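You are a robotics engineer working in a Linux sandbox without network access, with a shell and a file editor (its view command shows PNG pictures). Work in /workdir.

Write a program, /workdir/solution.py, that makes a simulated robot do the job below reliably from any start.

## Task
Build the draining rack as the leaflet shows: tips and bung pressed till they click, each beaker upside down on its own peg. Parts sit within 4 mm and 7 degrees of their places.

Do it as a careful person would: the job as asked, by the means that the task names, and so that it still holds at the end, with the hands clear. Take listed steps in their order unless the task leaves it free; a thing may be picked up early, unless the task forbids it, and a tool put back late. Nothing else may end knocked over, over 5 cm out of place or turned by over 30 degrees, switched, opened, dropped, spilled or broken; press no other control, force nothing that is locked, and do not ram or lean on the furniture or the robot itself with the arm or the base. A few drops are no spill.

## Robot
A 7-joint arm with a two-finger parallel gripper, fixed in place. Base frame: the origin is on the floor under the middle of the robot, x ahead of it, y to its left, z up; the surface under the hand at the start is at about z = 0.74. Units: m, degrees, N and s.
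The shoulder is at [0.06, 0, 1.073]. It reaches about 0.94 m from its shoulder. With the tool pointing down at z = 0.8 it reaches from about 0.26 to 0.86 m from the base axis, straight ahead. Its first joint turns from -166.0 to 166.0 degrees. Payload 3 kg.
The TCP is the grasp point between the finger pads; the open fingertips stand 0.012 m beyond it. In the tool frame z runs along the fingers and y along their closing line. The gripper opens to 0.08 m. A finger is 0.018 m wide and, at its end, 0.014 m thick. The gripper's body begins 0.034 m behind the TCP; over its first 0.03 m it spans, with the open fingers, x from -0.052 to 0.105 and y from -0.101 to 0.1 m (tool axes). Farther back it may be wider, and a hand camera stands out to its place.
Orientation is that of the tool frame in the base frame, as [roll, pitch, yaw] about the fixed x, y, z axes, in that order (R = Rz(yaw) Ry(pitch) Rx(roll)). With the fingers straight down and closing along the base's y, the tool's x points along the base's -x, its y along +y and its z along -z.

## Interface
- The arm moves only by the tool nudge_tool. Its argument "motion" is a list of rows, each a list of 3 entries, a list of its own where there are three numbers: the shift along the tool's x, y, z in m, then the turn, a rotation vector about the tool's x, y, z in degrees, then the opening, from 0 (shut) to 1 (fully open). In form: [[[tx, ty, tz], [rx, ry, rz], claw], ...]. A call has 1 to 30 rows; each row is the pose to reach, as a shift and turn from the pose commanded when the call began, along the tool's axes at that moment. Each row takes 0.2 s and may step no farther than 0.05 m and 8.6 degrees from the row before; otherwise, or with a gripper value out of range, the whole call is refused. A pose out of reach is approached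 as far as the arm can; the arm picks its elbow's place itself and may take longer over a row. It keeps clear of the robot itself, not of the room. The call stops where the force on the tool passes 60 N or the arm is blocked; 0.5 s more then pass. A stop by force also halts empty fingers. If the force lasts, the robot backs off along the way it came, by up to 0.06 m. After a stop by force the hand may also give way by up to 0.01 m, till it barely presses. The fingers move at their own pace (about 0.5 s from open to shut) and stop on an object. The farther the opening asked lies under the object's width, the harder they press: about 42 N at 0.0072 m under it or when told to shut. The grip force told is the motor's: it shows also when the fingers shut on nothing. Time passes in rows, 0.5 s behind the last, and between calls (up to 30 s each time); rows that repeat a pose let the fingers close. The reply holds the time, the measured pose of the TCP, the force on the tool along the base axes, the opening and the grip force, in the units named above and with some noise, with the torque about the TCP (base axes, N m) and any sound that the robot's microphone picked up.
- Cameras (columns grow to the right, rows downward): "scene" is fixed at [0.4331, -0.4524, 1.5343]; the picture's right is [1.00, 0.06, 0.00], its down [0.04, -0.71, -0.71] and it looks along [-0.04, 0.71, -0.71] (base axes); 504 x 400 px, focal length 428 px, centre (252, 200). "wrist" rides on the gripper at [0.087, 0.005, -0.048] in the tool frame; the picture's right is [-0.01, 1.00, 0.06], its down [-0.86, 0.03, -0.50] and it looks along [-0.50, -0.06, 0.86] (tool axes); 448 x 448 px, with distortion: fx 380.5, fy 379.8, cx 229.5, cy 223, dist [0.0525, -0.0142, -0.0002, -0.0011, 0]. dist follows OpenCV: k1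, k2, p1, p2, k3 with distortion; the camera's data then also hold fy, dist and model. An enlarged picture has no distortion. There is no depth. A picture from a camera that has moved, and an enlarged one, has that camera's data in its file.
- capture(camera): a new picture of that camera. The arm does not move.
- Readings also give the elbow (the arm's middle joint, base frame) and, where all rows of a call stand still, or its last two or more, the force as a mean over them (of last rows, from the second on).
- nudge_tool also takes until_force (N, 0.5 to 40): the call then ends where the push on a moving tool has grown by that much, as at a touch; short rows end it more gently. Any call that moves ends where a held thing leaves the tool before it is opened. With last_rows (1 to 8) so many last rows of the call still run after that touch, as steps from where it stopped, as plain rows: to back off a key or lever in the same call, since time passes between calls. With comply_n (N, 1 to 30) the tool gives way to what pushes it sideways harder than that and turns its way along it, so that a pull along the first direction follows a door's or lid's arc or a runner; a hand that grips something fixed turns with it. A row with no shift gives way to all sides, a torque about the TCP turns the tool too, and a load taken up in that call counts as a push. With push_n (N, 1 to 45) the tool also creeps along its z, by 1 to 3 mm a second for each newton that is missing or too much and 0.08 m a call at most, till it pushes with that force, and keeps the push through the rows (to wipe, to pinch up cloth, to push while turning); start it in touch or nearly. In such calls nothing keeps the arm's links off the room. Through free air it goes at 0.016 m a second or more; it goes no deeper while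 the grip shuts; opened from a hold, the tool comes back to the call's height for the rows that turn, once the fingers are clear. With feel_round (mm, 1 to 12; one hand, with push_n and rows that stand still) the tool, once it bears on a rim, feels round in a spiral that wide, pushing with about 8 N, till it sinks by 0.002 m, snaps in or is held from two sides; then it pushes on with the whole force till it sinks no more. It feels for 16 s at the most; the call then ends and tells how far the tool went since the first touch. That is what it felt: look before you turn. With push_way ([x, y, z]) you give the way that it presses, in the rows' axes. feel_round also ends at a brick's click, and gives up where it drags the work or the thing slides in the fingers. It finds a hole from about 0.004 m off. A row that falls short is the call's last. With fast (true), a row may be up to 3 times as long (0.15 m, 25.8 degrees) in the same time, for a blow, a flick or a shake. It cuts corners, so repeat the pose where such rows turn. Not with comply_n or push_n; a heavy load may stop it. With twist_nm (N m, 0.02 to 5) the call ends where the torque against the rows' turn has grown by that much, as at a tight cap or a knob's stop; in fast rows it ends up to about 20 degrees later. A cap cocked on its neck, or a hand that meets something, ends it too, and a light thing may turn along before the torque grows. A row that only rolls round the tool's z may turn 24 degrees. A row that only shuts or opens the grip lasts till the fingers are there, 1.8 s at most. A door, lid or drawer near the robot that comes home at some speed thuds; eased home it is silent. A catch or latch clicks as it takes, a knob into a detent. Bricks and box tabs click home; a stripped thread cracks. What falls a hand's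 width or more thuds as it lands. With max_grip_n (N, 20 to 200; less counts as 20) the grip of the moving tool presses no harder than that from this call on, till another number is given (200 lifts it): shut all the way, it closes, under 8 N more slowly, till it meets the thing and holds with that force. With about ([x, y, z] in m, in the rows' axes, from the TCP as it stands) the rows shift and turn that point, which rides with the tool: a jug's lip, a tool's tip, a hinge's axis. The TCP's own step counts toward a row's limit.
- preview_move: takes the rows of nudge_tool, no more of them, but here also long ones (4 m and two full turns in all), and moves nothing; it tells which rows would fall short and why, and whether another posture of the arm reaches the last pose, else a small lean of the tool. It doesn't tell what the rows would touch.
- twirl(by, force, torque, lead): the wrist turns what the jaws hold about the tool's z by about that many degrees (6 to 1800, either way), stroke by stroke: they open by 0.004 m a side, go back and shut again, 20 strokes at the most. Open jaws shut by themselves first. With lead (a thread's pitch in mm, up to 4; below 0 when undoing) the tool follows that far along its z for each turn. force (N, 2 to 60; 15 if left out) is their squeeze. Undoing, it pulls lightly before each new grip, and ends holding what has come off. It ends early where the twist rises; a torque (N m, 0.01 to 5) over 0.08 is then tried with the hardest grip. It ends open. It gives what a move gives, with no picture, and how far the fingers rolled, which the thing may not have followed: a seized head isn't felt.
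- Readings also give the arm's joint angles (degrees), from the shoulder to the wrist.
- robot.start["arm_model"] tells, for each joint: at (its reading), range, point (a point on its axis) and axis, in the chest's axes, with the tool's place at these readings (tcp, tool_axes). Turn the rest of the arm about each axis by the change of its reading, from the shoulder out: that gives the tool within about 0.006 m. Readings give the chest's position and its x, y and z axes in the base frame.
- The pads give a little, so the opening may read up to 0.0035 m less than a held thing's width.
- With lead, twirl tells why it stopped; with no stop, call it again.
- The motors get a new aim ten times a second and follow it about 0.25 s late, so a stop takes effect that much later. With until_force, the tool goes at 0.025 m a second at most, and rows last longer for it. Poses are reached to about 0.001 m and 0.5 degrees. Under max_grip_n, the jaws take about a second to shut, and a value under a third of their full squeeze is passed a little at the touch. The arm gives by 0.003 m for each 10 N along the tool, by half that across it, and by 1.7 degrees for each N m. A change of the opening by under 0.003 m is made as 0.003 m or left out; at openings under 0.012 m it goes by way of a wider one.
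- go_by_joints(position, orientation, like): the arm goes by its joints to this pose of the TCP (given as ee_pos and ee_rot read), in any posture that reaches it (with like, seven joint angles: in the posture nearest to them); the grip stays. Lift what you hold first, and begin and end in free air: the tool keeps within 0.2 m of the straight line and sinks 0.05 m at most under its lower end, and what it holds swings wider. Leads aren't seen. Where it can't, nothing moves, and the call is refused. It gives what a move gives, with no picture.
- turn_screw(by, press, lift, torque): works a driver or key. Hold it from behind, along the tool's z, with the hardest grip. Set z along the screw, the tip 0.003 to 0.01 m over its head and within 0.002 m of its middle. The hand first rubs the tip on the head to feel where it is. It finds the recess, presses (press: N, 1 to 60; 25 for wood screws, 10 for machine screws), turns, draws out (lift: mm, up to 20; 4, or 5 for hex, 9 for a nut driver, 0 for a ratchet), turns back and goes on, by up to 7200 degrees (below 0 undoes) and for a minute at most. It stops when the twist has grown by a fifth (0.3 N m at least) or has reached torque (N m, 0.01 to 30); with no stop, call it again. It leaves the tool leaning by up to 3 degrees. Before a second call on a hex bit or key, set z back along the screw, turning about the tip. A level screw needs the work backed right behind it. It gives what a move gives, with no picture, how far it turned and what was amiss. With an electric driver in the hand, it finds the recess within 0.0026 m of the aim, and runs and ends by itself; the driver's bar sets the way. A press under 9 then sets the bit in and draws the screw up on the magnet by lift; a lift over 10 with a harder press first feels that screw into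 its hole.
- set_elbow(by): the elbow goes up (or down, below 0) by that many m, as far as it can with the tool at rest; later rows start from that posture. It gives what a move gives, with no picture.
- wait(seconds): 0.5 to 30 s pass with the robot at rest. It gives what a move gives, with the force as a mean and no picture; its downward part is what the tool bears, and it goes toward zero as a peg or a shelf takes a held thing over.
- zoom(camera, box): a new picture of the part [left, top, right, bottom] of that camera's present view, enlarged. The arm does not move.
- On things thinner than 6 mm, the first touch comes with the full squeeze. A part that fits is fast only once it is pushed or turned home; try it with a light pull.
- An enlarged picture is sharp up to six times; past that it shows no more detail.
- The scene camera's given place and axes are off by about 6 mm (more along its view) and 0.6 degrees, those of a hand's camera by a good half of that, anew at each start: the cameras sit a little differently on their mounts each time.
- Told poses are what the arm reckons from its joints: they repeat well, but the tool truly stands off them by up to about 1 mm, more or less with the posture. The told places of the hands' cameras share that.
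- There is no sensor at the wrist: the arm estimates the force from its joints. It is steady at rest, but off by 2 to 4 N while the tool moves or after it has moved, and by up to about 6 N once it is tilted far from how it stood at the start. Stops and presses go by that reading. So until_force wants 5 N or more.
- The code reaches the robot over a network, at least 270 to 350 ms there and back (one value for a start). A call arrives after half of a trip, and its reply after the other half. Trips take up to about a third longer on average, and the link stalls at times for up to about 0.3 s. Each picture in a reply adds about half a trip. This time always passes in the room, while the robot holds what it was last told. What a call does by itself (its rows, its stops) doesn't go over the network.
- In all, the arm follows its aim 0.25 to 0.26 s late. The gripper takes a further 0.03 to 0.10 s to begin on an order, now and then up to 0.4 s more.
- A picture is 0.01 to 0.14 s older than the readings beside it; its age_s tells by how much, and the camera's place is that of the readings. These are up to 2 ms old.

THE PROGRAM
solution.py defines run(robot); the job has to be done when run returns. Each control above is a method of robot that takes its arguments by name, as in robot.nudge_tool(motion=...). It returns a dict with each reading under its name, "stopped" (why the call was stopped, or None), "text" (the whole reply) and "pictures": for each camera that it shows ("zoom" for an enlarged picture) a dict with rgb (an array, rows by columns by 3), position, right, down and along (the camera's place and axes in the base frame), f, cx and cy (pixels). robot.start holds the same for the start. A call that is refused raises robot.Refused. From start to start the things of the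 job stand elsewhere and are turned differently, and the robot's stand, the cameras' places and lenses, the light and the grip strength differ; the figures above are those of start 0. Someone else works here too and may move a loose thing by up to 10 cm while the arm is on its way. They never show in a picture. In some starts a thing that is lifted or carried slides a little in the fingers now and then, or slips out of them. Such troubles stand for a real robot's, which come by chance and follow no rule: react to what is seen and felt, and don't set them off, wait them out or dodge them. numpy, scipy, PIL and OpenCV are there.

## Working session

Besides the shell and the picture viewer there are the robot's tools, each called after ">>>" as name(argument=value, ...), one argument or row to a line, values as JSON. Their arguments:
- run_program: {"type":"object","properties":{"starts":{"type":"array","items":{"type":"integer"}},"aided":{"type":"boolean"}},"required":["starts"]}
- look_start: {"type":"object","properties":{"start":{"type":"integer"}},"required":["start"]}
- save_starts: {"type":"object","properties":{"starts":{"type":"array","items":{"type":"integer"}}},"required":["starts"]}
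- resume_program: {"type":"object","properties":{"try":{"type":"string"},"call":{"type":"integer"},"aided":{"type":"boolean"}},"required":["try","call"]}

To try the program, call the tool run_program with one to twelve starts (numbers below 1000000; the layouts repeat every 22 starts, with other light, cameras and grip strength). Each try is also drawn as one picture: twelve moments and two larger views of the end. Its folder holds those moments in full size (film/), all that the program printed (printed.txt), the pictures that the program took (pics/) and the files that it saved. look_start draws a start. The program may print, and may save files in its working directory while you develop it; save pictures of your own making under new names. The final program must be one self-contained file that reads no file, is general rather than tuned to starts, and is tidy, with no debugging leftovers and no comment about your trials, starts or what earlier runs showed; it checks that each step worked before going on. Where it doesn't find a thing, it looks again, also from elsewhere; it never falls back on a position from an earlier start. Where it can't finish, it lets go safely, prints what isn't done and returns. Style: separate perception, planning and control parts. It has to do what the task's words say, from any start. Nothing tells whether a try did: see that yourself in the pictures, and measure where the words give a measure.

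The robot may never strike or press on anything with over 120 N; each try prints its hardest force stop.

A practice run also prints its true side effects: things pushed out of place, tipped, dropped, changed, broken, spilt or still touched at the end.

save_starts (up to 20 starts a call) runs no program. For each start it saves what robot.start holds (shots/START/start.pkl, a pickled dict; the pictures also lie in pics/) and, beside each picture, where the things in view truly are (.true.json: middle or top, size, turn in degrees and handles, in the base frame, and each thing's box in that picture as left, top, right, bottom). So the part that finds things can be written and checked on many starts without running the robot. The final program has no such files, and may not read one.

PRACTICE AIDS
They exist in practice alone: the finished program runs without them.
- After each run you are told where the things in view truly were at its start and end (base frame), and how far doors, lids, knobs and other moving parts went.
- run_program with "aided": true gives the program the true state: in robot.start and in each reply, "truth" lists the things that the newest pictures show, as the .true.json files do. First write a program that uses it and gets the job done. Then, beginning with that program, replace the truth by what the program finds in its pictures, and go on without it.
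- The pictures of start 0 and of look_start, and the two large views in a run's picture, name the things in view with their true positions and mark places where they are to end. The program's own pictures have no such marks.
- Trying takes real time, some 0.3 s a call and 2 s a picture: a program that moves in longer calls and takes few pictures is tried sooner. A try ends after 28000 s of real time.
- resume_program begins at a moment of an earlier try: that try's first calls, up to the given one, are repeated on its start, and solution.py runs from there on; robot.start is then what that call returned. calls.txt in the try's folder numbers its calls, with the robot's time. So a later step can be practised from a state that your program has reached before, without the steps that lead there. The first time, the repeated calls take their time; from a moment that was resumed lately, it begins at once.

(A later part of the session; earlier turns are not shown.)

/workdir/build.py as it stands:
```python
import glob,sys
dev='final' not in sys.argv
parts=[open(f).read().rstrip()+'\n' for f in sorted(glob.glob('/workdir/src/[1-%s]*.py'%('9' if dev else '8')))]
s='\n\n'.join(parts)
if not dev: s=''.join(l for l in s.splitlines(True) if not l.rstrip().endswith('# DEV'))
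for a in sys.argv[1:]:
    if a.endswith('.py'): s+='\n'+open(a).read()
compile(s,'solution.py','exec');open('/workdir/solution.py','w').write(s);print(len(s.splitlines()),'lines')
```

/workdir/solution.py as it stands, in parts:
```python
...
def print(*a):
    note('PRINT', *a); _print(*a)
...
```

```bash
cd /workdir && cat src/40_scene.py
```

```text
# ======================================================================================
# Perception: what is where
# ======================================================================================

LEAST_QUALITY, GOOD_QUALITY, LEAST_SCORE = 0.3, 0.55, 0.24


def rest_poses(kind, fall=(0, 0)):
    """The poses of a part on a tray or the table, at all headings; an upright hoop leans in its holders."""
    lying = max(fall) % 180 > 0
    step = np.clip(0.35 / kind.shape.radius, 6, 20) if lying else 180 if kind.round else 9
    leans = (-6, 0, 6) if kind.name == "hoop" and not lying else (0,)
    return [shifted(kind.shape.resting(turn(Z * yaw) @ turn(Y * lean + (*fall, 0))), Z * 2 * MM)
            for yaw in np.arange(0, 360 if lying else 180, step) for lean in leans]


def track_held(held, view, taken, first_view):
    """A held part, given in the tool frame, as the view shows it; it may have slid or swung between the pads.

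    A slip counts for less if it would also have fitted the first view, which shows the part as it was taken.
    """
    tool, first_tool, tight = view.tool, first_view.tool, (0.5, 0.6, 0.3, 0.4, 0.5, 0.6)
    axes = frame(tool[:3, 3], tool_rotation(heading(tool[:3, 1]) - 90))

    def fitted(x, z, swing, spread):
        start = axes @ frame(MM * np.array([x, 0, z]), turn(Y * swing)) @ inverse(axes)
        return refined(held.moved(start @ tool), [view], (), spread, (4, 2.5, 2), axes).moved(inverse(tool))

    def at_first(slip):
        return refined(taken.moved(first_tool @ slip @ inverse(first_tool)), [first_view], (), tight, (2.5, 2)).quality

    def best(slips, spread):
        options = [(0, 0, 0, steady)]
        for part in (fitted(*slip, spread) for slip in slips):
            if part.quality > steady.quality:
                slip = part.pose @ inverse(steady.pose)
                distance, angle = difference(np.eye(4), slip)
                doubt = max(at_first(slip) - usual + 0.05, 0) + 0.002 * (distance / MM + angle / 2)
                options.append((part.quality - doubt, distance, angle, part))
        return max(options, key=lambda option: option[0])

    steady, usual = fitted(0, 0, 0, tight), at_first(np.eye(4))
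    sliding, distance, _, slid = best([(0, z, 0) for z in range(-4, 17, 4)], (0.4, 0.6, 3, 0.4, 0.7, 0.6))
    swinging, _, angle, swung = best(itertools.product((0, -5, 5), (0, 6), range(-20, 21, 10)), (2, 0.6, 3, 0.7, 5, 1))
    scores = [steady.quality if steady.sightings > 0.08 else 1,
              sliding - (0.025 if distance > 2.5 * MM else 0.1), swinging - (0.14 if angle > 5 else 0.25)]
    note('hand', held.kind.name, np.argmax(scores), 'w %.1f r %.2f' % (view.opening * 1000, usual), *['| %s q %.2f' % (dpose(held.pose, t.pose), t.quality) for t in (steady, slid, swung)])  # DEV
    return (steady, slid, swung)[np.argmax(scores)]


def ground_edges(plane, views, things):
    """Which points of a level grid show an edge that is not one of the things', and which are seen at all."""
    votes, seen = np.zeros((2, *plane.shape[:2]), np.float32)
    for view in views:
        bare = np.uint8(view.clear)
        for thing in things:
            cv2.fillConvexPoly(bare, cv2.convexHull(np.int32(view.project(thing.corners).clip(-9999, 9999))), 0)
        bare = cv2.erode(bare, np.ones((7, 7)))
        edges = np.uint8(np.linalg.norm(np.float32(np.dstack(view.slopes)), axis=2) > 3.5 * 64)
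        pixels = view.project(plane)
        votes += view.sample(cv2.morphologyEx(edges, cv2.MORPH_CLOSE, np.ones((3, 3))) & bare, pixels)
        seen += view.sample(bare, pixels)
    return np.float32(votes > 0.6 * seen), np.float32(seen > 0)


def long_lines(edges, seen):
    """The cells on long straight edges: the rims of the trays and the table's own edges."""
    lines = np.zeros(edges.shape, np.uint8)
    for angle in range(0, 180, 2):
        end = np.rint(32 * toward(angle)[:2]).astype(int)
        line = cv2.line(np.zeros((65, 65), np.uint8), 32 - end, 32 + end, 1)
        for_it, in_all = (cv2.filter2D(layer, -1, line / line.sum()) for layer in (edges, seen))
        lines |= cv2.dilate(np.uint8((for_it > 0.93 * in_all) & (in_all > 0.55)), line)
    inset = cv2.GaussianBlur(np.float32(lines), (0, 0), 2.0)
    return (inset > 0.3) & (inset > 0.93 * cv2.dilate(inset, np.ones((3, 3))))


class Scene:
    """The rack, the leaflet, the rims of the trays and all parts, loose or fitted."""

    def __init__(self, rack, scale, shoulder):
        self.rack, self.level, self.shoulder = rack, rack.pose[2, 3], shoulder
        self.kinds = {kind.name: replace(kind, scale=scale) for kind in PARTS}
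        self.leaflet, self.hues = None, []
        self.loose, self.fitted = [], {}
        self.first_views, self.first_parts, self.phantoms = [], [], []
        self.table = self.bumps = np.empty((0, 3))

    def things(self, without=()):
        return [thing for thing in (self.rack, self.leaflet, *self.loose, *self.fitted.values())
                if thing and thing not in without]

    def spots(self, centre, reach):
        spots = grid((*centre[:2], self.level), reach, 4 * MM).reshape(-1, 3)
        distances = gaps(spots, self.shoulder)
        return spots[(distances > 0.25) & (distances < 1.0) & (gaps(spots, centre) < reach)]

    def elbow_room(self, spots, without=()):
        """How far each spot is from the nearest bump or thing."""
        taken = np.vstack([self.bumps, *(apply(thing.pose, thing.shape.cloud[::20]) for thing in self.things(without))])
        return cKDTree(taken[:, :2]).query(spots[:, :2])[0]

    def stools(self, kind):
        """Raised places on which to stand a part up: the bung is too low for the slanting hand to do it on the table."""
        return [other.top for other in self.loose if (kind.name, other.kind.name) == ("bung", "beaker") and other.tilt < 4]

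    def add_bumps(self, points):
        self.bumps = np.vstack([self.bumps, points])

    def missing(self):
        """The kinds of which not all parts are known."""
        return [kind for kind in self.kinds.values()
                if sum(thing.kind is kind for thing in self.things()) < len(kind.seats)]

    def open_seats(self, kind):
        return [number for number in range(len(kind.seats)) if (kind.name, number) not in self.fitted]

    def seat(self, kind, number, lean=(0, 0, 0)):
        """The pose that a part has to get; a peg, and what is on it, may lean."""
        seat = self.rack.pose @ frame(np.array(kind.seats[number]) * kind.mm)
        return turned(seat, lean, self.pivot(number)) if kind.wobbles else seat

    def to_come(self, kind):
        """The parts that are yet to be fitted before those of this kind, each in its seat."""
        earlier = itertools.takewhile(lambda other: other is not kind, self.kinds.values())
        return [Thing(other.shape, self.seat(other, number), other)
                for other in earlier for number in self.open_seats(other)]

    def pivot(self, number):
        return apply(self.rack.pose, np.array([*PEG_SOCKETS[number], PEG_PIVOT]) * self.kinds["peg"].mm)

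    def lean(self, part, number):
        """How a peg leans, as a rotation vector, by a sighting of it, of its tip or of its beaker."""
        axis = part.pose[:3, 2] if part.kind.name == "beaker" else unit(part.top - self.pivot(number))
        lean = np.degrees(np.cross(Z, axis))
        return unit(lean) * min(np.linalg.norm(lean), PEG_PLAY)

    def misfit(self, part, number):
        """How far a part is beside and above its seat, and by how many degrees it is tilted or turned."""
        error = inverse(self.seat(part.kind, number, self.lean(part, number))) @ part.pose
        x, y, z = apply(error, part.shape.middle) - part.shape.middle
        twist = 0 if part.kind.round else wrapped(heading(error[:3, 0]), 180)
        return np.hypot(x, y), z, np.hypot(angle_between(error[:3, 2], Z), twist)

    def sits(self, part, number):
        beside, above, angle = self.misfit(part, number)
        return np.hypot(beside, above) < 3.5 * MM and angle < 6 and (above < 2 * MM or not part.kind.pressed)

    def pairs(self, kind):
        """The loose parts of a kind that may go next, each with the number of an open seat."""
        seats = self.open_seats(kind)
        parts = sorted((part for part in self.loose if part.kind is kind),
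                       key=lambda part: gap(part.middle, self.rack.middle))
        if kind.name == "beaker":
            errors = [[wrapped(part.hue - self.hues[number]) ** 2 for part in parts] for number in seats]
            pairs = [(parts[column], seats[row]) for row, column in zip(*linear_sum_assignment(errors))]
        else:
            pairs = list(itertools.product(parts, seats))
        return [(part, number) for part, number in pairs if number == seats[0] or self.astray(part)]

    def astray(self, part):
        """Whether a loose part has fallen over or is on the rack."""
        foot = apply(inverse(self.rack.pose), [(*part.middle[:2], self.level + 8 * MM)])
        return part.fallen or bool(self.rack.shape.encloses(foot)[0])

    def entered(self, kind):
        """A loose part that sits in its seat or only wants pressing home, with the seat's number; or two Nones."""
        reach = kind.depth * kind.mm + 2 * MM * kind.clicks
        for part, number in self.pairs(kind) if kind not in self.missing() else ():
            beside, above, angle = self.misfit(part, number)
            on_its_way = kind.pressed and beside < 3.5 * MM and angle < 8 and abs(above) < reach
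            if on_its_way or self.sits(part, number):
                return part, number
        return None, None

    def accept(self, part, number):
        """Counts a part as fitted."""
        if part.kind.pressed:
            part.pose = self.seat(part.kind, number)
        self.loose.remove(part)
        self.fitted[part.kind.name, number] = part

    def review(self, views):
        """Counts the fitted parts as loose again that don't seem to sit; a part vouches for those under it."""
        self.find_rack(views)
        uppermost = {part.kind.seats[key[1]][:2]: key for key, part in self.fitted.items()}
        for name, number in uppermost.values():
            part = self.fitted[name, number]
            fresh = self.refit(part, views)
            note('review', name, number, 'q %.2f s %.2f' % (fresh.quality, fresh.sightings), np.array(self.misfit(fresh, number)) * (1000, 1000, 1))  # DEV
            if fresh.sightings > 1 and not (self.confirms(fresh, views, part) and self.sits(fresh, number)):
                self.loose.append(self.fitted.pop((name, number)))

    def confirms(self, thing, views, replaced=None):
        """Whether a fitted thing met enough edges, and has the colour that it should have."""
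        others = self.things([thing, replaced])
        return thing.quality > LEAST_QUALITY and (not thing.kind or tinted_share(thing, views, others) > 0.4)

    def refit(self, part, views):
        """The best fit of a part near its pose; tall parts are also tried leaning, and poor fits shifted."""
        def fitted(pose):
            return refined(replace(part, pose=pose), views, self.things([part]), (3, 3, 2, 3, 3, 4))
        sides = [toward(angle) for angle in range(0, 360, 60)]
        first = fitted(part.pose)
        fits = [first] + [fitted(turned(part.pose, 7 * side)) for side in sides if part.shape.high[2] > 0.05]
        best = max(fits, key=lambda thing: thing.quality + 0.02 * (thing is first))
        fits = [best] + [fitted(shifted(part.pose, 8 * MM * side)) for side in sides if best.quality < GOOD_QUALITY]
        return max(fits, key=lambda thing: thing.quality + 0.1 * (thing is best))

    def update(self, part, views):
        """Fits a part to the views again; tells whether it is still there."""
        fresh = self.refit(part, views)
        if fresh.sightings > 0.2 and self.confirms(fresh, views, part):
            part.pose, part.quality = fresh.pose, fresh.quality
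            return True
        return False

    def drop_absent(self, views):
        """Forgets the loose parts whose places are in plain view and empty; returns them."""
        fits = [(part, refined(part, views, self.things(), (2, 2, 1, 1, 1, 2), (4, 1.5))) for part in self.loose]
        absent = [part for part, fresh in fits if fresh.sightings > 0.6 and not self.confirms(fresh, views, part)]
        self.loose = [part for part in self.loose if part not in absent]
        return absent

    def peg_lean(self, number, view):
        peg = refined(self.fitted["peg", number], [view], self.things(), (0.3, 0.3, 0.2, 1.5, 1.5, 0.01),
                      (5, 2.5, 1.5), frame(self.pivot(number)))
        note('peg', self.lean(peg, number), 'q %.2f' % peg.quality)  # DEV
        return self.lean(peg, number)

    def track_rack(self, views, guesses=()):
        """Follows the rack, which slides easily, with all that is on it; tells whether it was made out."""
        others = self.things([self.rack])
        last = shifted(self.rack.pose, Z * (self.level - self.rack.pose[2, 3]))
        starts = [(last, (3, 1.5, 1))] + [(pose, (12, 7, 4, 2, 1)) for pose in (last, *guesses)]
        fits = [refined(replace(self.rack, pose=pose), views, others, (3, 3, 0.5, 0.01, 0.01, 1), reaches)
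                for pose, reaches in starts]
        best = max(fits, key=lambda thing: thing.quality)
        note('rack', dpose(self.rack.pose, best.pose), 'q %.2f s %.2f' % (best.quality, best.sightings))  # DEV
        if best.quality < 0.42 or best.sightings < 0.06:
            return False
        motion = best.pose @ inverse(self.rack.pose)
        for thing in (self.rack, *self.fitted.values()):
            thing.pose = motion @ thing.pose
        return True

    def find_rack(self, views):
        """Finds the rack again after it has been moved."""
        if self.track_rack(views):
            return True
        rests = [frame(rotation=turn(Z * yaw) @ self.rack.pose[:3, :3]) for yaw in range(-40, 41, 2)]
        plain = Shape(RACK[:-5], self.kinds["peg"].scale, 2.5)
        return self.track_rack(views, candidates(plain, None, views, self.spots(self.rack.middle, 0.16), rests, 8))

    def find_leaflet(self, views):
        """Finds the leaflet by its plan of the finished rack, and reads the beakers' colours off it."""
        facing = heading(self.shoulder - self.rack.middle)
        rests = [frame(Z * LEAFLET_FOOT, turn(Z * (facing + 90 + yaw)) @ turn(X * LEAFLET_SLOPE))
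                 for yaw in range(-72, 73, 8)]
        panel, sheet = Shape(PANEL), Shape(LEAFLET, spacing=3)
        found = [refined(Thing(panel, pose), views, spread=(4, 4, 1, 0.3, 0.3, 5))
                 for pose in candidates(panel, None, views, self.spots(self.rack.middle, 0.6), rests, 16)]
        found = [thing for thing in found if thing.quality > 0.65 and thing.sightings > 1.2]
        if found:
            pose = max(found, key=lambda thing: thing.quality).pose
            self.leaflet = refined(Thing(sheet, pose), views, spread=(3, 3, 1, 0.5, 0.5, 2), reaches=(8, 4, 2))
            discs = [Thing(Shape([Piece([(5, 0, 0), (4, 0.1, 0), (0, 0.1, 0)], at=(*at, 0))]), self.leaflet.pose)
                     for at in PANEL_DISCS]
            self.hues = [mean_hue(disc, views) for disc in discs]

    def score(self, part, views):
        """How well the views bear out a fitted part: by its edges, its colour, and how often it shows."""
        tinted = min(tinted_share(part, views, self.things()) / 0.7, 1)
        return own_edges(part, views, self.things()) * tinted * min(part.sightings / min(len(views) / 3, 2), 1)

    def right_way_round(self, part, views):
        """The part as fitted, or turned in a way in which it can rest and accounts for more edges."""
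        kind, poses = part.kind, []
        if part.fallen or (0, 180) in kind.falls:
            poses.append(part.flipped().pose)
        if kind.small and (part.fallen or part.quality < 0.6):
            foot = np.r_[part.middle[:2], max(part.corners[:, 2].min() - 2 * MM, self.level)]
            poses += [shifted(rest, foot) for fall in [(0, 0), *kind.falls] for rest in rest_poses(kind, fall)[::2]]
        fits = [part] + [self.refit(replace(part, pose=pose), views) for pose in poses]
        best = max(fits, key=lambda thing: thing.evidence * (1 + 0.025 * thing.pose[2, 2]))
        if kind.name == "tip":
            at_foot, at_top = (shows_hole(best, height, views, self.things()) for height in (0, kind.shape.high[2]))
            return self.refit(best.flipped(), views) if at_top > at_foot else best
        return best

    def has_no_room(self, part):
        """Whether a part would be inside the rack's plate or another thing; unlike ones may nest on the rack."""
        skin = apply(inverse(self.rack.pose) @ part.pose, part.shape.skin)
        in_plate = self.rack.shape.encloses(skin) & (skin[:, 2] < (PLATE_TOP - 3) * part.kind.mm)
        unlike = [other for other in self.fitted.values()
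                  if other.kind.tint != part.kind.tint and {other.kind.name, part.kind.name} != {"pot", "beaker"}]
        return in_plate.mean() > 0.15 or any(map(part.overlaps, self.things([self.rack, *unlike])))

    def least_score(self, part):
        """The score that a find needs; more where one like it has proved false."""
        return LEAST_SCORE + 0.12 * sum(part.kind is other.kind and part.overlaps(other) for other in self.phantoms)

    def is_background(self, part):
        """Whether the same edges showed while the part was still elsewhere."""
        at_first = [other for other in self.first_parts if other.kind is part.kind]
        if len(at_first) < len(part.kind.seats) or any(map(part.overlaps, at_first)):
            return False
        before = refined(part, self.first_views, [self.rack, *self.first_parts], (2, 2, 1, 1, 1, 2), (3, 1.2))
        return before.sightings > 1 and before.quality > 0.7 * part.quality

    def guesses(self, kind, views, spots, anyhow):
        """Poses at which a part may be: upright on the spots, or anyhow, also fallen over or on the rack."""
        poses, falls = [], [(0, 0)]
        if anyhow:
            on_rack = spots[self.rack.shape.encloses(apply(inverse(self.rack.pose), spots + Z * 8 * MM))]
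            spots = np.vstack([spots, on_rack + Z * 15 * MM, on_rack + Z * 25 * MM])
            perches = [self.seat(kind, number) for number in self.open_seats(kind)] + [*map(frame, self.stools(kind))]
            poses = [self.refit(Thing(kind.shape, pose, kind), views).pose for pose in perches]
            falls += kind.falls
        for fall in falls:
            poses += candidates(kind.shape, kind.tint, views, spots, rest_poses(kind, fall), 2 * len(kind.seats) + 6)
        return poses

    def find_parts(self, views, spots, anyhow):
        """Adds the missing parts that the views show on the spots."""
        if not (views and len(spots)):
            return
        for view in views:
            view.explain(self.things())
        found = [refined(Thing(kind.shape, pose, kind), views, self.things(),
                         (4, 4, 4, 8, 8, 8) if anyhow else (4, 4, 2, 4, 4, 5), (6, 4, 2.5, 1.2))
                 for kind in self.missing() for pose in self.guesses(kind, views, spots, anyhow)]
        scores = {part: self.score(part, views) for part in found}
        self.found = list(scores.items())  # DEV
        for guess in sorted(found, key=scores.get, reverse=True):
            if scores[guess] < 0.17 or guess.kind not in self.missing() or self.has_no_room(guess):
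                continue
            part = self.right_way_round(self.refit(guess, views), views)
            if self.score(part, views) > self.least_score(part) and not self.is_background(part):
                note('found', part.kind.name, part.middle * 1000, 'score %.2f>%.2f tilt %.0f' % (scores[guess], self.score(part, views), part.tilt))  # DEV
                part.hue = mean_hue(part, views, self.things())
                self.loose.append(part)

    def remember(self, views):
        """Keeps how things stood at first, the bumps on the table (rims, holders of hoops and pegs) and its flat spots."""
        self.first_views, self.first_parts = views, [replace(part) for part in self.loose]
        plane = grid(self.rack.pose[:3, 3] + Z * 7 * MM, 0.74, 2 * MM)
        edges, seen = ground_edges(plane, views, self.things())
        legs = {"hoop": (-28, 28), "peg": (0,)}
        feet = [apply(part.pose, Y * y * part.kind.mm) for part in self.loose for y in legs.get(part.kind.name, ())]
        holders = [grid((x, y, self.level + 16 * MM), 6 * MM, 4 * MM).reshape(-1, 3) for x, y, _ in feet]
        rims = plane[long_lines(edges, seen)] + Z * 5.4 * MM
        for part in self.loose:
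            rims = rims[~part.shape.encloses(apply(inverse(part.pose), rims), 0.5 * MM)]
        self.bumps = np.vstack([rims, *holders])

        spots = plane[::5, ::5].reshape(-1, 3) - Z * 7 * MM
        plain = (cv2.blur(edges, (71, 71)) < 0.01) & (cv2.blur(seen, (71, 71)) > 0.9)
        corners = np.vstack([thing.corners[:, :2] for thing in self.things()])
        middles = np.array([part.middle[:2] for part in (self.rack, *self.loose)])
        row = np.linalg.svd(middles - middles.mean(axis=0))[2][0]
        beyond = [middles.mean(axis=0) + 0.9 * side * row for side in (1, -1)]
        among, beside = (Delaunay(np.vstack([corners, *more])).find_simplex(spots[:, :2]) >= 0 for more in ([], beyond))
        self.table = spots[(among | (beside & plain[::5, ::5].ravel())) & (gaps(spots, self.shoulder) > 0.3)]
```

```bash
cd /workdir && cat src/50_planning.py; cat src/90_dev.py
```

```text
# ======================================================================================
# Planning
# ======================================================================================

FULL_OPENING = 80 * MM
PLAY = 9 * MM
WRIST_RADIUS = 0.11
PAD_PLACES = [(0, 0, 0), (0, 6, 0.5), (4, 7, 1.5), (-4, 7, 1.5), (6.3, 9.3, 4), (-6.3, 9.3, 4)]  # tool x, z and cost


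def tool_rotation(yaw, pitch=0.0):
    """Fingers down and the camera looking along the yaw; a pitch swings the fingers toward the camera."""
    return turn(Z * yaw) @ np.diag([-1.0, 1.0, -1.0]) @ turn(Y * pitch)


def box_points(low, high, spacing):
    axes = [np.linspace(a, b, int(np.ceil((b - a) / spacing)) + 1) for a, b in zip(low, high)]
    points = np.stack(np.meshgrid(*axes), axis=-1).reshape(-1, 3)
    return points[np.any((points == low) | (points == high), axis=1)] * MM


FINGER = np.vstack([box_points((-9, 0, -12), (9, 14, 12), 2), box_points((-11, 5, -34), (11, 27, -10), 3)])
FINGERTIP = box_points((-9, 0, 12), (9, 14, 12), 5)
HAND = np.vstack([box_points((-22, -102, -58), (22, 102, -34), 5), box_points((-33, -104, -105), (33, 104, -58), 7),
                  box_points((-53, -18, -85), (-22, 18, -38), 5), box_points((22, -26, -90), (116, 32, -33), 5),
                  box_points((-50, -50, -250), (50, 50, -105), 14)])
FINGER_CORNERS, HAND_CORNERS = (points[ConvexHull(points).vertices] for points in (FINGER, HAND))


def finger_points(opening, finger=FINGER):
    finger = finger + Y * opening / 2
    return np.vstack([finger, finger * (1, -1, 1)])


def finger_gaps(tool, opening, points):
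    """How far the points nearby are from where the fingers pass as they shut; under the fingertips it counts triple."""
    x, y, z = apply(inverse(tool), points[gaps(points, tool[:3, 3]) < 0.08]).T
    across = np.maximum(np.abs(y) - opening / 2 - 14 * MM, (opening - PLAY) / 2 - np.abs(y))
    return np.linalg.norm(np.maximum([np.abs(x) - 9 * MM, across, 3 * (z - 12 * MM)], 0), axis=0)


def body_points(opening, held=None):
    """Points on the hand, on the fingers and on what they hold, in the tool frame."""
    load = [held.corners, apply(held.pose, held.shape.skin)] if held else []
    return np.vstack([HAND, finger_points(opening), *load])


class Kinematics:
    def __init__(self, start):
        model = start["arm_model"]
        chest = frame(start["chest position"], np.array(start["chest axes"]).T)
        self.rest, self.limits = np.array(model["at"]), np.array(model["range"])
        self.points = apply(chest, model["point"])
        self.axes = unit(np.array(model["axis"]) @ chest[:3, :3].T)
        self.tool = chest @ frame(model["tcp"], Rotation.from_matrix(np.array(model["tool_axes"]).T).as_matrix())
        self.shoulder = self.points[0]

    def forward(self, joints):
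        """The tool's pose, and a point and the direction of each joint's axis."""
        pose, lines = np.eye(4), []
        for point, axis, angle in zip(self.points, self.axes, joints - self.rest):
            lines.append((apply(pose, point), pose[:3, :3] @ axis))
            rotation = turn(axis * angle)
            pose = pose @ frame(point - rotation @ point, rotation)
        return pose @ self.tool, np.array(lines)

    def path(self, start, end):
        """The tool's poses while all joints turn evenly from one posture to another."""
        steps = int(np.abs(np.subtract(end, start)).max() / 2) + 2
        return [self.forward(joints)[0] for joints in np.linspace(start, end, steps)]

    def solve(self, pose, reserve=6.0):
        """Joint angles for the pose with the elbow up and well inside all limits, or None."""
        bearing = heading(pose[:3, 3] - self.shoulder)
        joints = np.array([bearing, 20, 0, 100, 0, 60, wrapped(bearing + 135 - heading(pose[:3, 1])) - 45])
        for _ in range(20):
            tool, lines = self.forward(joints)
            error = np.r_[(pose - tool)[:3, 3], 0.2 * cv2.Rodrigues(pose[:3, :3] @ tool[:3, :3].T)[0].ravel()]
            if np.linalg.norm(error) < 1e-4:
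                joints[6] = wrapped(joints[6] + 45) - 45
                inside = np.all((joints > self.limits[:, 0] + 5 + reserve) & (joints < self.limits[:, 1] - 5 - reserve))
                return joints if inside and joints[3] > 30 + reserve and joints[5] > 5 + reserve else None
            slopes = np.c_[np.cross(lines[:, 1], tool[:3, 3] - lines[:, 0]), 0.2 * lines[:, 1]].T
            slopes[:, 2] = 0
            step = np.degrees(slopes.T @ np.linalg.solve(slopes @ slopes.T + 1e-5 * np.eye(6), error))
            joints = joints + step * min(1, 25 / np.abs(step).max())
        return None


class Relief:
    """Height maps of the things round a place, grown by each of some margins (mm)."""

    def __init__(self, things, floor, centre, reach=0.25, step=1, margins=(1, 2, 3, 5, 8, 12, 17)):
        self.corner, self.step, self.margins = centre[:2] - reach, step * MM, margins
        self.size = int(2 * reach / self.step)
        heights = np.full((self.size, self.size), floor, np.float32)
        for thing in things:
            if gap(thing.middle, centre) < 1.5 * reach + thing.shape.radius:
                points = apply(thing.pose, thing.shape.cloud)
                np.maximum.at(heights, self.cells(points), np.float32(points[:, 2]))
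        heights[[0, -1]] = heights[:, [0, -1]] = floor
        discs = [np.uint8(np.linalg.norm(grid(np.zeros(3), m // step, 1), axis=2) < m // step + 0.5) for m in margins]
        self.layers = [cv2.dilate(heights, disc) + margin * MM for disc, margin in zip(discs, margins)]

    def cells(self, points):
        return tuple(np.clip((points[:, :2] - self.corner) / self.step, 0, self.size - 1).astype(int).T)

    def room(self, points):
        """The widest margin by which the points clear everything, also on their way straight up."""
        cells = self.cells(points)
        return max((m for m, layer in zip(self.margins, self.layers) if np.all(points[:, 2] > layer[cells])), default=0)


def spins(kind, pose):
    """The poses in which a part looks as it does in this one."""
    first = heading(pose[2]) if kind.round and abs(pose[2, 2]) < 0.9 else 0
    return np.array([pose @ frame(rotation=turn(Z * (first + spin))) for spin in range(0, 360, 10 if kind.round else 180)])


def grips(part):
    """Yields tool poses in the part's frame, each with the width between the pads and a cost."""
    kind = part.kind
    for hold in kind.pinches if part.fallen else kind.holds:
        if part.fallen:
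            ways = itertools.product((-90, 90) if hold.endwise and kind.round else range(-180, 180, 4), PAD_PLACES)
        else:
            ways = [(pitch, (0, 0, abs(pitch) / 20)) for pitch in (0, 10, -10, 20, -20, 30, -30, 40, 47)]
        place = frame(np.array(hold.at) * kind.mm, turn(X * 90 * hold.endwise))
        for pitch, (pad_x, pad_z, cost) in ways:
            for flip in (0, 180) if any(hold.at[:2]) or hold.endwise else (0,):
                grip = place @ frame(rotation=tool_rotation(hold.yaw + flip, pitch))
                yield grip @ frame((-pad_x * MM, 0, -pad_z * MM)), hold.width * kind.mm, hold.cost + cost


class Seat:
    """A goal at which a part has to get one pose; the place is where it rests, by default on its foot."""

    def __init__(self, pose, place=None):
        self.pose, self.place = pose, pose[:3, 3] if place is None else place

    def poses(self, kind, grip):
        yield 0, spins(kind, self.pose)


@dataclass
class Spot:
    """A flat goal, where a part may head any way, tilted about the closing line; the first tilt is best."""
    place: np.ndarray
    tilts: list = (0,)

    @cached_property
    def headings(self):
        return np.array([frame(self.place, turn(Z * yaw)) for yaw in range(0, 360, 15)])

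    def poses(self, kind, grip):
        for tilt in self.tilts if abs(grip[2, 1]) < 0.5 else ():
            for sign in (1, -1) if tilt else (1,):
                rest = kind.shape.resting(turn(sign * tilt * grip[:3, 1]))
                yield abs(tilt - self.tilts[0]) / 8, self.headings @ rest


class Bed(Spot):
    """A flat goal, where a fallen part lies on the same side as it does now."""

    def __init__(self, place, part):
        super().__init__(place)
        self.fall = max((np.array([*fall, 0]) for fall in part.kind.falls if max(fall) < 180),
                        key=lambda fall: np.abs(turn(fall)[2]) @ np.abs(part.pose[2, :3]))

    def poses(self, kind, grip):
        axis = np.cross(Z, unit(grip[:3, 2] * (1, 1, 0)))
        axis = axis if kind.round else np.sign(np.round(axis @ self.fall)) * unit(self.fall)
        if axis @ axis > 0.5:
            yield 0, self.headings @ kind.shape.resting(turn(max(self.fall) * axis))


@dataclass
class Transfer:
    """How to move a part to a goal: the tool's pose in the part's frame, and the part's pose at the end."""
    part: Thing
    goal: object
    grip: np.ndarray
    width: float
    end: np.ndarray
    cost: float


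class Planner:
    def __init__(self, kinematics, camera, scene):
        self.kinematics, self.camera, self.scene = kinematics, camera, scene

    def overview(self, margin, without=()):
        return Relief(self.scene.things(without), self.scene.level + 15 * MM, self.scene.rack.middle, 0.8, 5, (margin,))

    def is_free(self, pose, held=None):
        """Whether the hand can get to this pose and has plenty of room there."""
        body = body_points(FULL_OPENING, held)
        return self.kinematics.solve(pose) is not None and self.overview(55).room(apply(pose, body)) > 0

    def route(self, start, goal, body, margin):
        """Poses from above the start to above the goal along which the body's points keep the margin."""
        relief, shoulder = self.overview(margin), self.kinematics.shoulder

        def moved(pose, height, reach):
            outward = (pose[:3, 3] - shoulder) * (1, 1, 0)
            return shifted(pose, Z * max(height - pose[2, 3], 0) - unit(outward) * max(gap(outward, 0 * Z) - reach, 0))

        def clear(poses):
            return all(relief.room(apply(pose, body)) for pose in poses)

        lowest = min(start[2, 3], goal[2, 3])
        options = itertools.product(np.arange(0, 0.46, 0.015), (1.0, 0.7, 0.6, 0.5))
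        for rise, reach in sorted(options, key=lambda option: option[0] - 0.2 * option[1]):
            corners = [moved(pose, lowest + rise, r) for pose, r in ((start, 1), (start, reach), (goal, reach), (goal, 1))]
            if not clear(corners):
                continue
            corners = corners[:1] + [b for a, b in zip(corners, corners[1:]) if not np.allclose(a, b)]
            joints = [self.kinematics.solve(pose, 0.0) for pose in corners]
            if any(angles is None for angles in joints):
                continue
            legs = list(map(self.kinematics.path, joints, joints[1:]))
            if all(map(clear, legs)):
                return legs
        return None

    def viewpoint(self, thing, unlike, distances=(0.26, 0.33, 0.42)):
        """A free pose that shows as much as possible of the thing, from another side than the given pose does."""
        relief, others = self.overview(30), self.scene.things([thing])
        body = body_points(FULL_OPENING)
        old_way = thing.middle - (unlike @ self.camera.in_tool)[:3, 3]
        options = []
        for yaw, tilt, distance in itertools.product(range(0, 360, 20), (10, 25, 38), distances):
            pose = looking_at(self.camera, thing.middle, yaw, tilt, distance)
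            if relief.room(apply(pose, body)):
                eye = (pose @ self.camera.in_tool)[:3, 3]
                points = apply(thing.pose, thing.shape.outline(apply(inverse(thing.pose), eye), 30)[0])
                spread = min(angle_between(old_way, thing.middle - eye), 45) / 45
                turning = difference(pose, unlike)[1] / 360
                options.append((1.5 * hidden_by(others, eye, points).mean() - spread + turning + 2 * distance, pose))
        options.sort(key=lambda option: option[0])
        return next((pose for _, pose in options if self.kinematics.solve(pose) is not None), None)

    def crowding(self, tool, opening, relief, floor):
        """A cost for how little room the hand has in this pose."""
        scene, fingers = self.scene, apply(tool, finger_points(opening))
        finger_room = relief.room(fingers)
        if finger_room < 1:
            return np.inf
        hand = apply(tool, HAND)
        hand_room = min(relief.room(hand), (hand[:, 2].min() - min(floor, scene.level + 4 * MM)) / MM)
        low = hand[hand[:, 2] < scene.level + 22 * MM]
        if len(low) and len(scene.bumps):
            hand_room = min(hand_room, cKDTree(low).query(scene.bumps, distance_upper_bound=0.02)[0].min() / MM - 2)
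        if hand_room < 3:
            return np.inf
        cost = 6 * max(1 - finger_room / 8, 0) ** 2 + 8 * max(1 - hand_room / 17, 0) ** 2
        return cost + 2 * np.linalg.norm(np.exp(-0.5 * (finger_gaps(tool, opening, scene.bumps) / (3 * MM)) ** 2))

    def reaches(self, tool, rise):
        """Whether the arm gets to the pose and up from it, with its wrist well clear of everything."""
        joints = self.kinematics.solve(tool)
        if joints is None or self.kinematics.solve(shifted(tool, Z * rise)) is None:
            return False
        wrist = self.kinematics.forward(joints)[1][5, 0]
        points = np.vstack([apply(thing.pose, thing.shape.skin) for thing in self.scene.things()])
        return min(wrist[2] - self.scene.level, np.linalg.norm(points - wrist, axis=1).min()) > WRIST_RADIUS

    def strains(self, tools, width, floor, like=None):
        """Costs for how far tool poses slant and are turned; infinite where the hand would meet the floor."""
        if like is None:
            like = tool_rotation(heading(tools[0, :3, 3] - self.kinematics.shoulder) + 45)
        slants, turns = (np.degrees(np.arccos(np.clip(cosines, -1, 1))) for cosines in
                         (-tools[:, 2, 2], ((tools[:, :3, :3] * like[:3, :3]).sum(axis=(1, 2)) - 1) / 2))
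        fingers, hand = ((tools[:, 2, :3] @ corners.T).min(axis=1) + tools[:, 2, 3]
                         for corners in (finger_points(width + PLAY, FINGER_CORNERS), HAND_CORNERS))
        possible = (slants < 78) & (np.abs(tools[:, 2, 1]) < 0.35) & (fingers > floor + 1.5 * MM) \
            & (hand > self.scene.level + 3 * MM)
        return np.where(possible, (slants / 30) ** 2 + turns / 300, np.inf)

    def easiest(self, poses, grip, width, relief, floor, rise, like=None, limit=np.inf):
        """Of a part's poses the one in which the grip is easiest, after its cost."""
        tools = poses @ grip
        options = [(cost + self.crowding(tools[k], width + PLAY, relief, floor), k)
                   for k, cost in enumerate(self.strains(tools, width, floor, like)) if cost < limit]
        return next(((cost, poses[k]) for cost, k in sorted(options) if cost < limit and self.reaches(tools[k], rise)),
                    (np.inf, None))

    def transfer(self, part, goal, like=None, without=(), also=(), limit=np.inf, origin=None):
        """The easiest way to take the part where it is, or else at an origin, and bring it to the goal; or None."""
        others = [*self.scene.things([part, *without]), *also]
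        there = Relief(others, 0, goal.place)
        if origin:
            here, floor = Relief(others, 0, origin.place), origin.place[2]
        else:
            here, floor = Relief(others + [part] * part.fallen, 0, part.middle), part.corners[:, 2].min()
        options, best, as_it_is = [], None, [(0, spins(part.kind, part.pose))]
        for grip, width, cost in grips(part):
            for _, starts in origin.poses(part.kind, grip) if origin else as_it_is:
                least = cost + self.strains(starts @ grip, width, floor, like).min()
                for extra, ends in goal.poses(part.kind, grip) if least < limit else ():
                    strain = self.strains(ends @ grip, width, goal.place[2]).min()
                    options.append((least + extra + strain, cost + extra, grip, width, starts, ends))
        for least, cost, grip, width, starts, ends in sorted(options, key=lambda option: option[0]):
            if least >= limit:
                break
            taking, start = self.easiest(starts, grip, width, here, floor, 0.13, like, limit - cost)
            if start is None:
                continue
            setting, end = self.easiest(ends, grip, width, there, goal.place[2], 0.1, None, limit - cost - taking)
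            if end is not None:
                taken = replace(part, pose=start) if origin else part
                limit, spin = cost + taking + setting, inverse(taken.pose) @ start
                best = Transfer(taken, goal, spin @ grip, width, end @ inverse(spin), limit)
        return best

    def cheapest(self, part, ways, limit=np.inf):
        """The easiest transfer by one of the ways, each an extra cost, an origin and a goal; or None."""
        best = None
        for extra, origin, goal in ways:
            if plan := self.transfer(part, goal, limit=limit - extra, origin=origin):
                best, limit = plan, plan.cost + extra
        return best

    def reorient(self, held, pose, width):
        """The equivalent of the pose that suits the way in which a part now sits in the hand, or None."""
        there = Relief(self.scene.things(), 0, pose[:3, 3])
        return self.easiest(spins(held.kind, pose), inverse(held.pose), width, there, self.scene.level, 0.1)[1]

    def fingertips_on(self, part):
        """The pose in which the shut fingers stand on top of a part."""
        relief = Relief(self.scene.things([part]), 0, part.top)
        poses = [frame(part.top + Z * 12 * MM, tool_rotation(yaw)) for yaw in range(0, 360, 15)]
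        return min(poses, key=lambda pose: (self.kinematics.solve(pose) is None,
                                            self.crowding(pose, 0, relief, self.scene.level)))

    def free_spots(self, part, count):
        """Flat spots where the part is in nobody's way, each after its cost."""
        scene = self.scene
        spots, room = scene.table, scene.elbow_room(scene.table, [part] * part.fallen)
        cost = gaps(spots, part.middle) + 10 * np.maximum(gaps(spots, scene.shoulder) - 0.74, 0)
        cost[room < (part.shape.radius if part.fallen else part.shape.high[0]) + 12 * MM] = np.inf
        for other in scene.things([part, scene.rack, scene.leaflet]) + scene.to_come(part.kind):
            wanted = 0.15 if part.fallen or other.shape.high[2] < part.shape.high[2] - 0.025 else 0.11
            cost += 20 * np.maximum(wanted - gaps(spots, other.middle), 0)
        if part.fallen:
            cost += 15 * np.maximum(0.13 - room, 0)
            cost[np.isfinite(cost) & (gaps(spots, part.middle) < 10 * MM)] = 0
        for _ in range(count):
            if np.isfinite(cost).any():
                yield 5 * cost.min(), spots[cost.argmin()] + Z * 2 * MM
                cost[gaps(spots, spots[cost.argmin()]) < (0.07 if part.fallen else 0.03)] = np.inf

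    def parking(self, part, tilts=(0,)):
        """A transfer of the part to a free spot, where it is let go at one of the tilts; or None."""
        return self.cheapest(part, [(cost, None, Spot(spot, tilts)) for cost, spot in self.free_spots(part, 6)])

    def way_back(self, held, plan):
        """Where a held part can be put down: where it was taken, or else just as it hangs on a free spot."""
        pose = self.reorient(held, plan.part.pose, plan.width)
        for _, spot in self.free_spots(plan.part, 3):
            if pose is None:
                poses = np.array([shifted(held.shape.resting(tool_rotation(yaw) @ held.pose[:3, :3]), spot)
                                  for yaw in range(0, 360, 15)])
                there = Relief(self.scene.things(), 0, spot)
                pose = self.easiest(poses, inverse(held.pose), plan.width, there, self.scene.level, 0.1)[1]
        return plan.part.pose if pose is None else pose

    def uprights(self, part, spot):
        """Goals at which a fallen part is upright again: an open seat if it can't stand, else a stool or the spot."""
        kind, scene = part.kind, self.scene
        if not kind.stands:
            return [Seat(scene.seat(kind, number)) for number in scene.open_seats(kind)]
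        return [Spot(place, np.linspace(0, kind.rights, 4)) for place in scene.stools(kind) or [spot]]

    def righting(self, part):
        """A transfer that stands a fallen part up, or None."""
        spots = self.free_spots(part, 1 if self.scene.stools(part.kind) else 4)
        return self.cheapest(part, [(cost, None, goal) for cost, spot in spots for goal in self.uprights(part, spot)])

    def laying_out(self, part, limit):
        """A transfer toward laying a fallen part where it can be righted for less than the limit, or None."""
        beds = [Bed(spot, part) for _, spot in self.free_spots(part, 8)]
        ways = [(0.2 * rank, bed, goal) for rank, bed in enumerate(beds) for goal in self.uprights(part, bed.place)]
        onward = self.cheapest(part, ways, limit)
        note('onward', onward and (round(onward.cost, 1), onward.part.middle * 1000))  # DEV
        if not onward:
            return None
        bed = min(beds, key=lambda bed: gap(bed.place, onward.part.middle))
        ways = [(0, None, Seat(onward.part.pose, bed.place))]
        if gap(bed.place, part.middle) > 0.04 or part.tilt > 150:
            ways.append((6, None, bed))
        elif angle_between(onward.part.pose[:3, 2], part.pose[:3, 2]) < 10:
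            return None
        plan = self.cheapest(part, ways)
        if not plan and part.tilt > 150 and part.kind.round:
            plan = self.parking(part, (102, 114))
        return plan if plan or limit < np.inf else self.clearing(part, bed, np.inf)

    def clearing(self, part, goal, cost):
        """A transfer that takes away what is most in the way of this part, if that helps much; or None."""
        near = sorted((other for other in self.scene.loose if other is not part and other.kind.stands),
                      key=lambda other: gap(other.middle, part.middle))
        near = [other for other in near[:5] if gap(other.middle, part.middle) < 0.14]
        for count in range(1, 2 + (cost > 12) + (cost > 20)):
            blocker, limit = None, min(cost - 4, 0.6 * cost)
            for group in itertools.combinations(near, count):
                if plan := self.transfer(part, goal, without=group, limit=limit):
                    blocker, limit = group[0], plan.cost
            if blocker:
                return self.parking(blocker)
        return None

    def forestalling(self, part, goal):
        """A transfer that takes away what would be hemmed in once this part is at its goal; or None."""
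        scene = self.scene
        for other in scene.loose:
            coming = scene.to_come(other.kind)
            if other.kind.stands and not other.fallen and coming and gap(other.middle, goal.place) < 0.15 \
                    and other.top[2] + 0.02 < goal.place[2] + part.shape.high[2]:
                seat = Seat(scene.seat(other.kind, scene.open_seats(other.kind)[0]))
                later = self.transfer(other, seat, without=scene.loose, also=coming)
                note('forestall', other.kind.name, other.middle * 1000, later and later.cost)  # DEV
                plan = self.parking(other) if not later or later.cost > 9 else None
                if plan and (not later or plan.cost < later.cost - 4):
                    return plan
        return None

    def detour(self, part, goal, cost):
        """What has to be moved before a part goes to its goal, which costs this much as things stand; or None."""
        if not part.fallen:
            return self.forestalling(part, goal) or (self.clearing(part, goal, cost) if cost > 7 else None)
        plan = self.righting(part) if part.kind.stands else None
        return self.laying_out(part, 0.8 * (plan.cost if plan else cost) - 3) or plan


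def looking_at(camera, target, yaw, tilt, distance):
    """The tool pose in which the camera sees the target along the yaw, tilted up from straight down."""
    position, way = camera.in_tool[:3, 3], camera.in_tool[:3, 2]
    rotation = tool_rotation(yaw, heading((way[2], -way[0])) - tilt)
    return frame(target - rotation @ (position + distance * way), rotation)
# ---- development only ----
import pickle, time, traceback
np.set_printoptions(precision=1, suppress=True, linewidth=200)
_LOG = open('dev.txt', 'w'); _CALLS = []; _T0 = time.time(); _print = print
def note(*a):
    _print('%3d' % len(_CALLS), *a, file=_LOG, flush=True)
def print(*a):
    note('PRINT', *a); _print(*a)
def dpose(a, b):
    return '%s %s' % ((b - a)[:3, 3] * 1000, turn_vector(b[:3, :3] @ a[:3, :3].T))
class _Spy:
    def __init__(s, r): s.r = r; s.start = r.start; s.Refused = r.Refused
    def __getattr__(s, name):
        def call(**k):
            try: rep = getattr(s.r, name)(**k)
            except s.Refused as e:
                note('REFUSED', name, e); raise
            rec = {a: b for a, b in rep.items() if a != 'pictures'}
            _CALLS.append((name, k, rec))
            if 'ee_pos' in rep:
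                std = ('time_s', 'ee_', 'force:', 'wrist_t', 'grip_w', 'finger_f', 'joint a', 'elbow', 'chest', 'joints allow', 'mean force', 'stops so far')
                extra = [l.split('; the commanded')[0].replace('the force on the tool changed by as much as was asked', 'TOUCH') for l in rep['text'].split('\n') if not l.startswith(std)]
                note('  >', name[:5], len(k.get('motion', '')), {a: b for a, b in k.items() if a not in ('motion', 'position', 'orientation', 'like', 'push_way')} or '',
                     't%.0f' % rep['time_s'], np.array(rep['ee_pos']) * 1000, 'F', np.array(rep['force']), 'w%.1f' % (rep['grip_width'] * 1000), 'g%.0f' % rep['finger_force'], 'j3 %.0f' % rep['joint angles'][2], *extra)
            return rep
        return call
def _wrap(cls, name, fn):
    old = getattr(cls, name)
    def new(self, *a, **k):
        return fn(old, self, *a, **k)
    setattr(cls, name, new)
def _upd(old, self, part, views, *a, **k):
    p = part.pose; r = old(self, part, views, *a, **k)
    note('update', part.kind.name, r, len(views), dpose(p, part.pose), 'q %.2f z %.1f tilt %.1f' % (part.quality, (part.corners[:, 2].min() - self.level) * 1000, angle_between(part.pose[:3, 2], Z)))
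    return r
_wrap(Scene, 'update', _upd)
def _conf(old, self, thing, views, *a, **k):
    r = old(self, thing, views, *a, **k)
    if not r: note('unconfirmed', thing.kind and thing.kind.name, thing.middle * 1000, 'q %.2f s %.2f' % (thing.quality, thing.sightings))
    return r
_wrap(Scene, 'confirms', _conf)
def _fp(old, self, *a, **k):
    r = old(self, *a, **k)
    note('missing', [k.name for k in self.missing()], 'level %.1f' % (self.level * 1000), 'scale %.3f' % self.kinds['peg'].scale, np.array(self.hues))
    return r
_wrap(Scene, 'find_parts', _fp)
def _state(job):
    sc = job.scene
    return dict(n=len(_CALLS), error=job.camera.error, cast=job.camera.cast, told=job.camera.told, scale=sc.kinds['peg'].scale, rack=sc.rack.pose, leaflet=sc.leaflet.pose, table=sc.table, hues=sc.hues,
                loose=[(p.kind.name, p.pose, p.hue) for p in sc.loose], fitted={k: (p.pose, p.hue) for k, p in sc.fitted.items()}, bumps=sc.bumps, first=[(p.kind.name, p.pose, p.hue) for p in sc.first_parts], first_views=[v.n for v in sc.first_views])
_STATES = []; _HELD = []; _th = track_held
def track_held(held, *a):
    _HELD.append((len(_CALLS), held.kind.name, held.pose)); return _th(held, *a)
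def _take(old, self, plan, *a, **k):
    _STATES.append(_state(self))
    note('TAKE', plan.part.kind.name, plan.part.middle * 1000, type(plan.goal).__name__, 'tilt %.0f>%.0f' % (plan.part.tilt, angle_between(plan.end[:3, 2], Z)), 'cost %.1f pitch %.0f w %.0f' % (plan.cost, angle_between(plan.grip[:3, 2], -Z), plan.width * 1000), 'real %.0f' % (time.time() - _T0))
    return old(self, plan, *a, **k)
_wrap(Job, 'take', _take)
def _look(old, self):
    v = old(self); v.n = len(_CALLS); return v
_wrap(Arm, 'look', _look)
def _mark(name):
    def f(old, self, *a, **k):
        _STATES.append(_state(self)); name == 'next_move' or note(name.upper(), *[x * 1000 for x in a if isinstance(x, np.ndarray) and x.size == 3])
        return old(self, *a, **k)
    _wrap(Job, name, f)
for _n in 'search_near', 'search_everywhere', 'next_move': _mark(_n)
_run = run
def run(robot):
    try: _run(_Spy(robot))
    except Exception:
        print(traceback.format_exc()[-900:])
    pickle.dump(dict(calls=_CALLS, states=_STATES, held=_HELD, start={k: v for k, v in robot.start.items()}), open('dev.pkl', 'wb'))
    _print('real %.0f s, cpu %.0f s, %d calls' % (time.time() - _T0, time.process_time(), len(_CALLS)))
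```

```bash
cd /workdir && cp -r src src_pre26 && python3 build.py final && awk 'length>120{print FILENAME": "FNR": "length": "$0}' solution.py; python3 -m pyflakes solution.py 2>&1 | head; python3 - <<'E'
import ast,re,collections
s=open('/workdir/solution.py').read();t=ast.parse(s)
names=collections.Counter(re.findall(r'[A-Za-z_][A-Za-z_0-9]*',s))
for n in ast.walk(t):
    if isinstance(n,(ast.FunctionDef,ast.ClassDef)) and names[n.name]<2: print('unused def',n.name)
    if isinstance(n,ast.Name) and isinstance(n.ctx,ast.Store) and names[n.id]<2: print('unused var',n.id,n.lineno)
    if isinstance(n,ast.Attribute) and isinstance(n.ctx,ast.Store) and names[n.attr]<2: print('unused attr',n.attr,n.lineno)
    if isinstance(n,ast.alias) and names[n.asname or n.name]<2: print('unused import',n.name)
# unused locals / args
for f in ast.walk(t):
    if isinstance(f,ast.FunctionDef):
        loads={n.id for n in ast.walk(f) if isinstance(n,ast.Name) and isinstance(n.ctx,ast.Load)}
        stores={n.id for n in ast.walk(f) if isinstance(n,ast.Name) and isinstance(n.ctx,ast.Store)}|{a.arg for a in f.args.args}
        u=stores-loads-{'_','self'}
        if u: print(f.name,u)
attrs={n.attr for n in ast.walk(t) if isinstance(n,ast.Attribute) and isinstance(n.ctx,ast.Load)}
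loads={n.id for n in ast.walk(t) if isinstance(n,ast.Name) and isinstance(n.ctx,ast.Load)}
for c in ast.walk(t):
    if isinstance(c,ast.ClassDef):
        for m in c.body:
            if isinstance(m,ast.FunctionDef) and m.name not in attrs and not m.name.startswith('__'): print('unused method',c.name,m.name)
            if isinstance(m,ast.AnnAssign) and m.target.id not in attrs: print('unused field',c.name,m.target.id)
for m in t.body:
    if isinstance(m,ast.FunctionDef) and m.name not in loads: print('unused fn',m.name)
E
python3 build.py
```

```text
2200 lines
solution.py: 936: 121:         """Raised places on which to stand a part up: the bung is too low for the slanting hand to do it on the table."""
solution.py: 937: 123:         return [other.top for other in self.loose if (kind.name, other.kind.name) == ("bung", "beaker") and other.tilt < 4]
solution.py: 1172: 123:         """Keeps how things stood at first, the bumps on the table (rims, holders of hoops and pegs) and its flat spots."""
solution.py: 1310: 123:     return np.array([pose @ frame(rotation=turn(Z * (first + spin))) for spin in range(0, 360, 10 if kind.round else 180)])
solution.py: 1407: 123:             corners = [moved(pose, lowest + rise, r) for pose, r in ((start, 1), (start, reach), (goal, reach), (goal, 1))]
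python3.13: No module named pyflakes
poses {'grip'}
unused fn run
2291 lines
```

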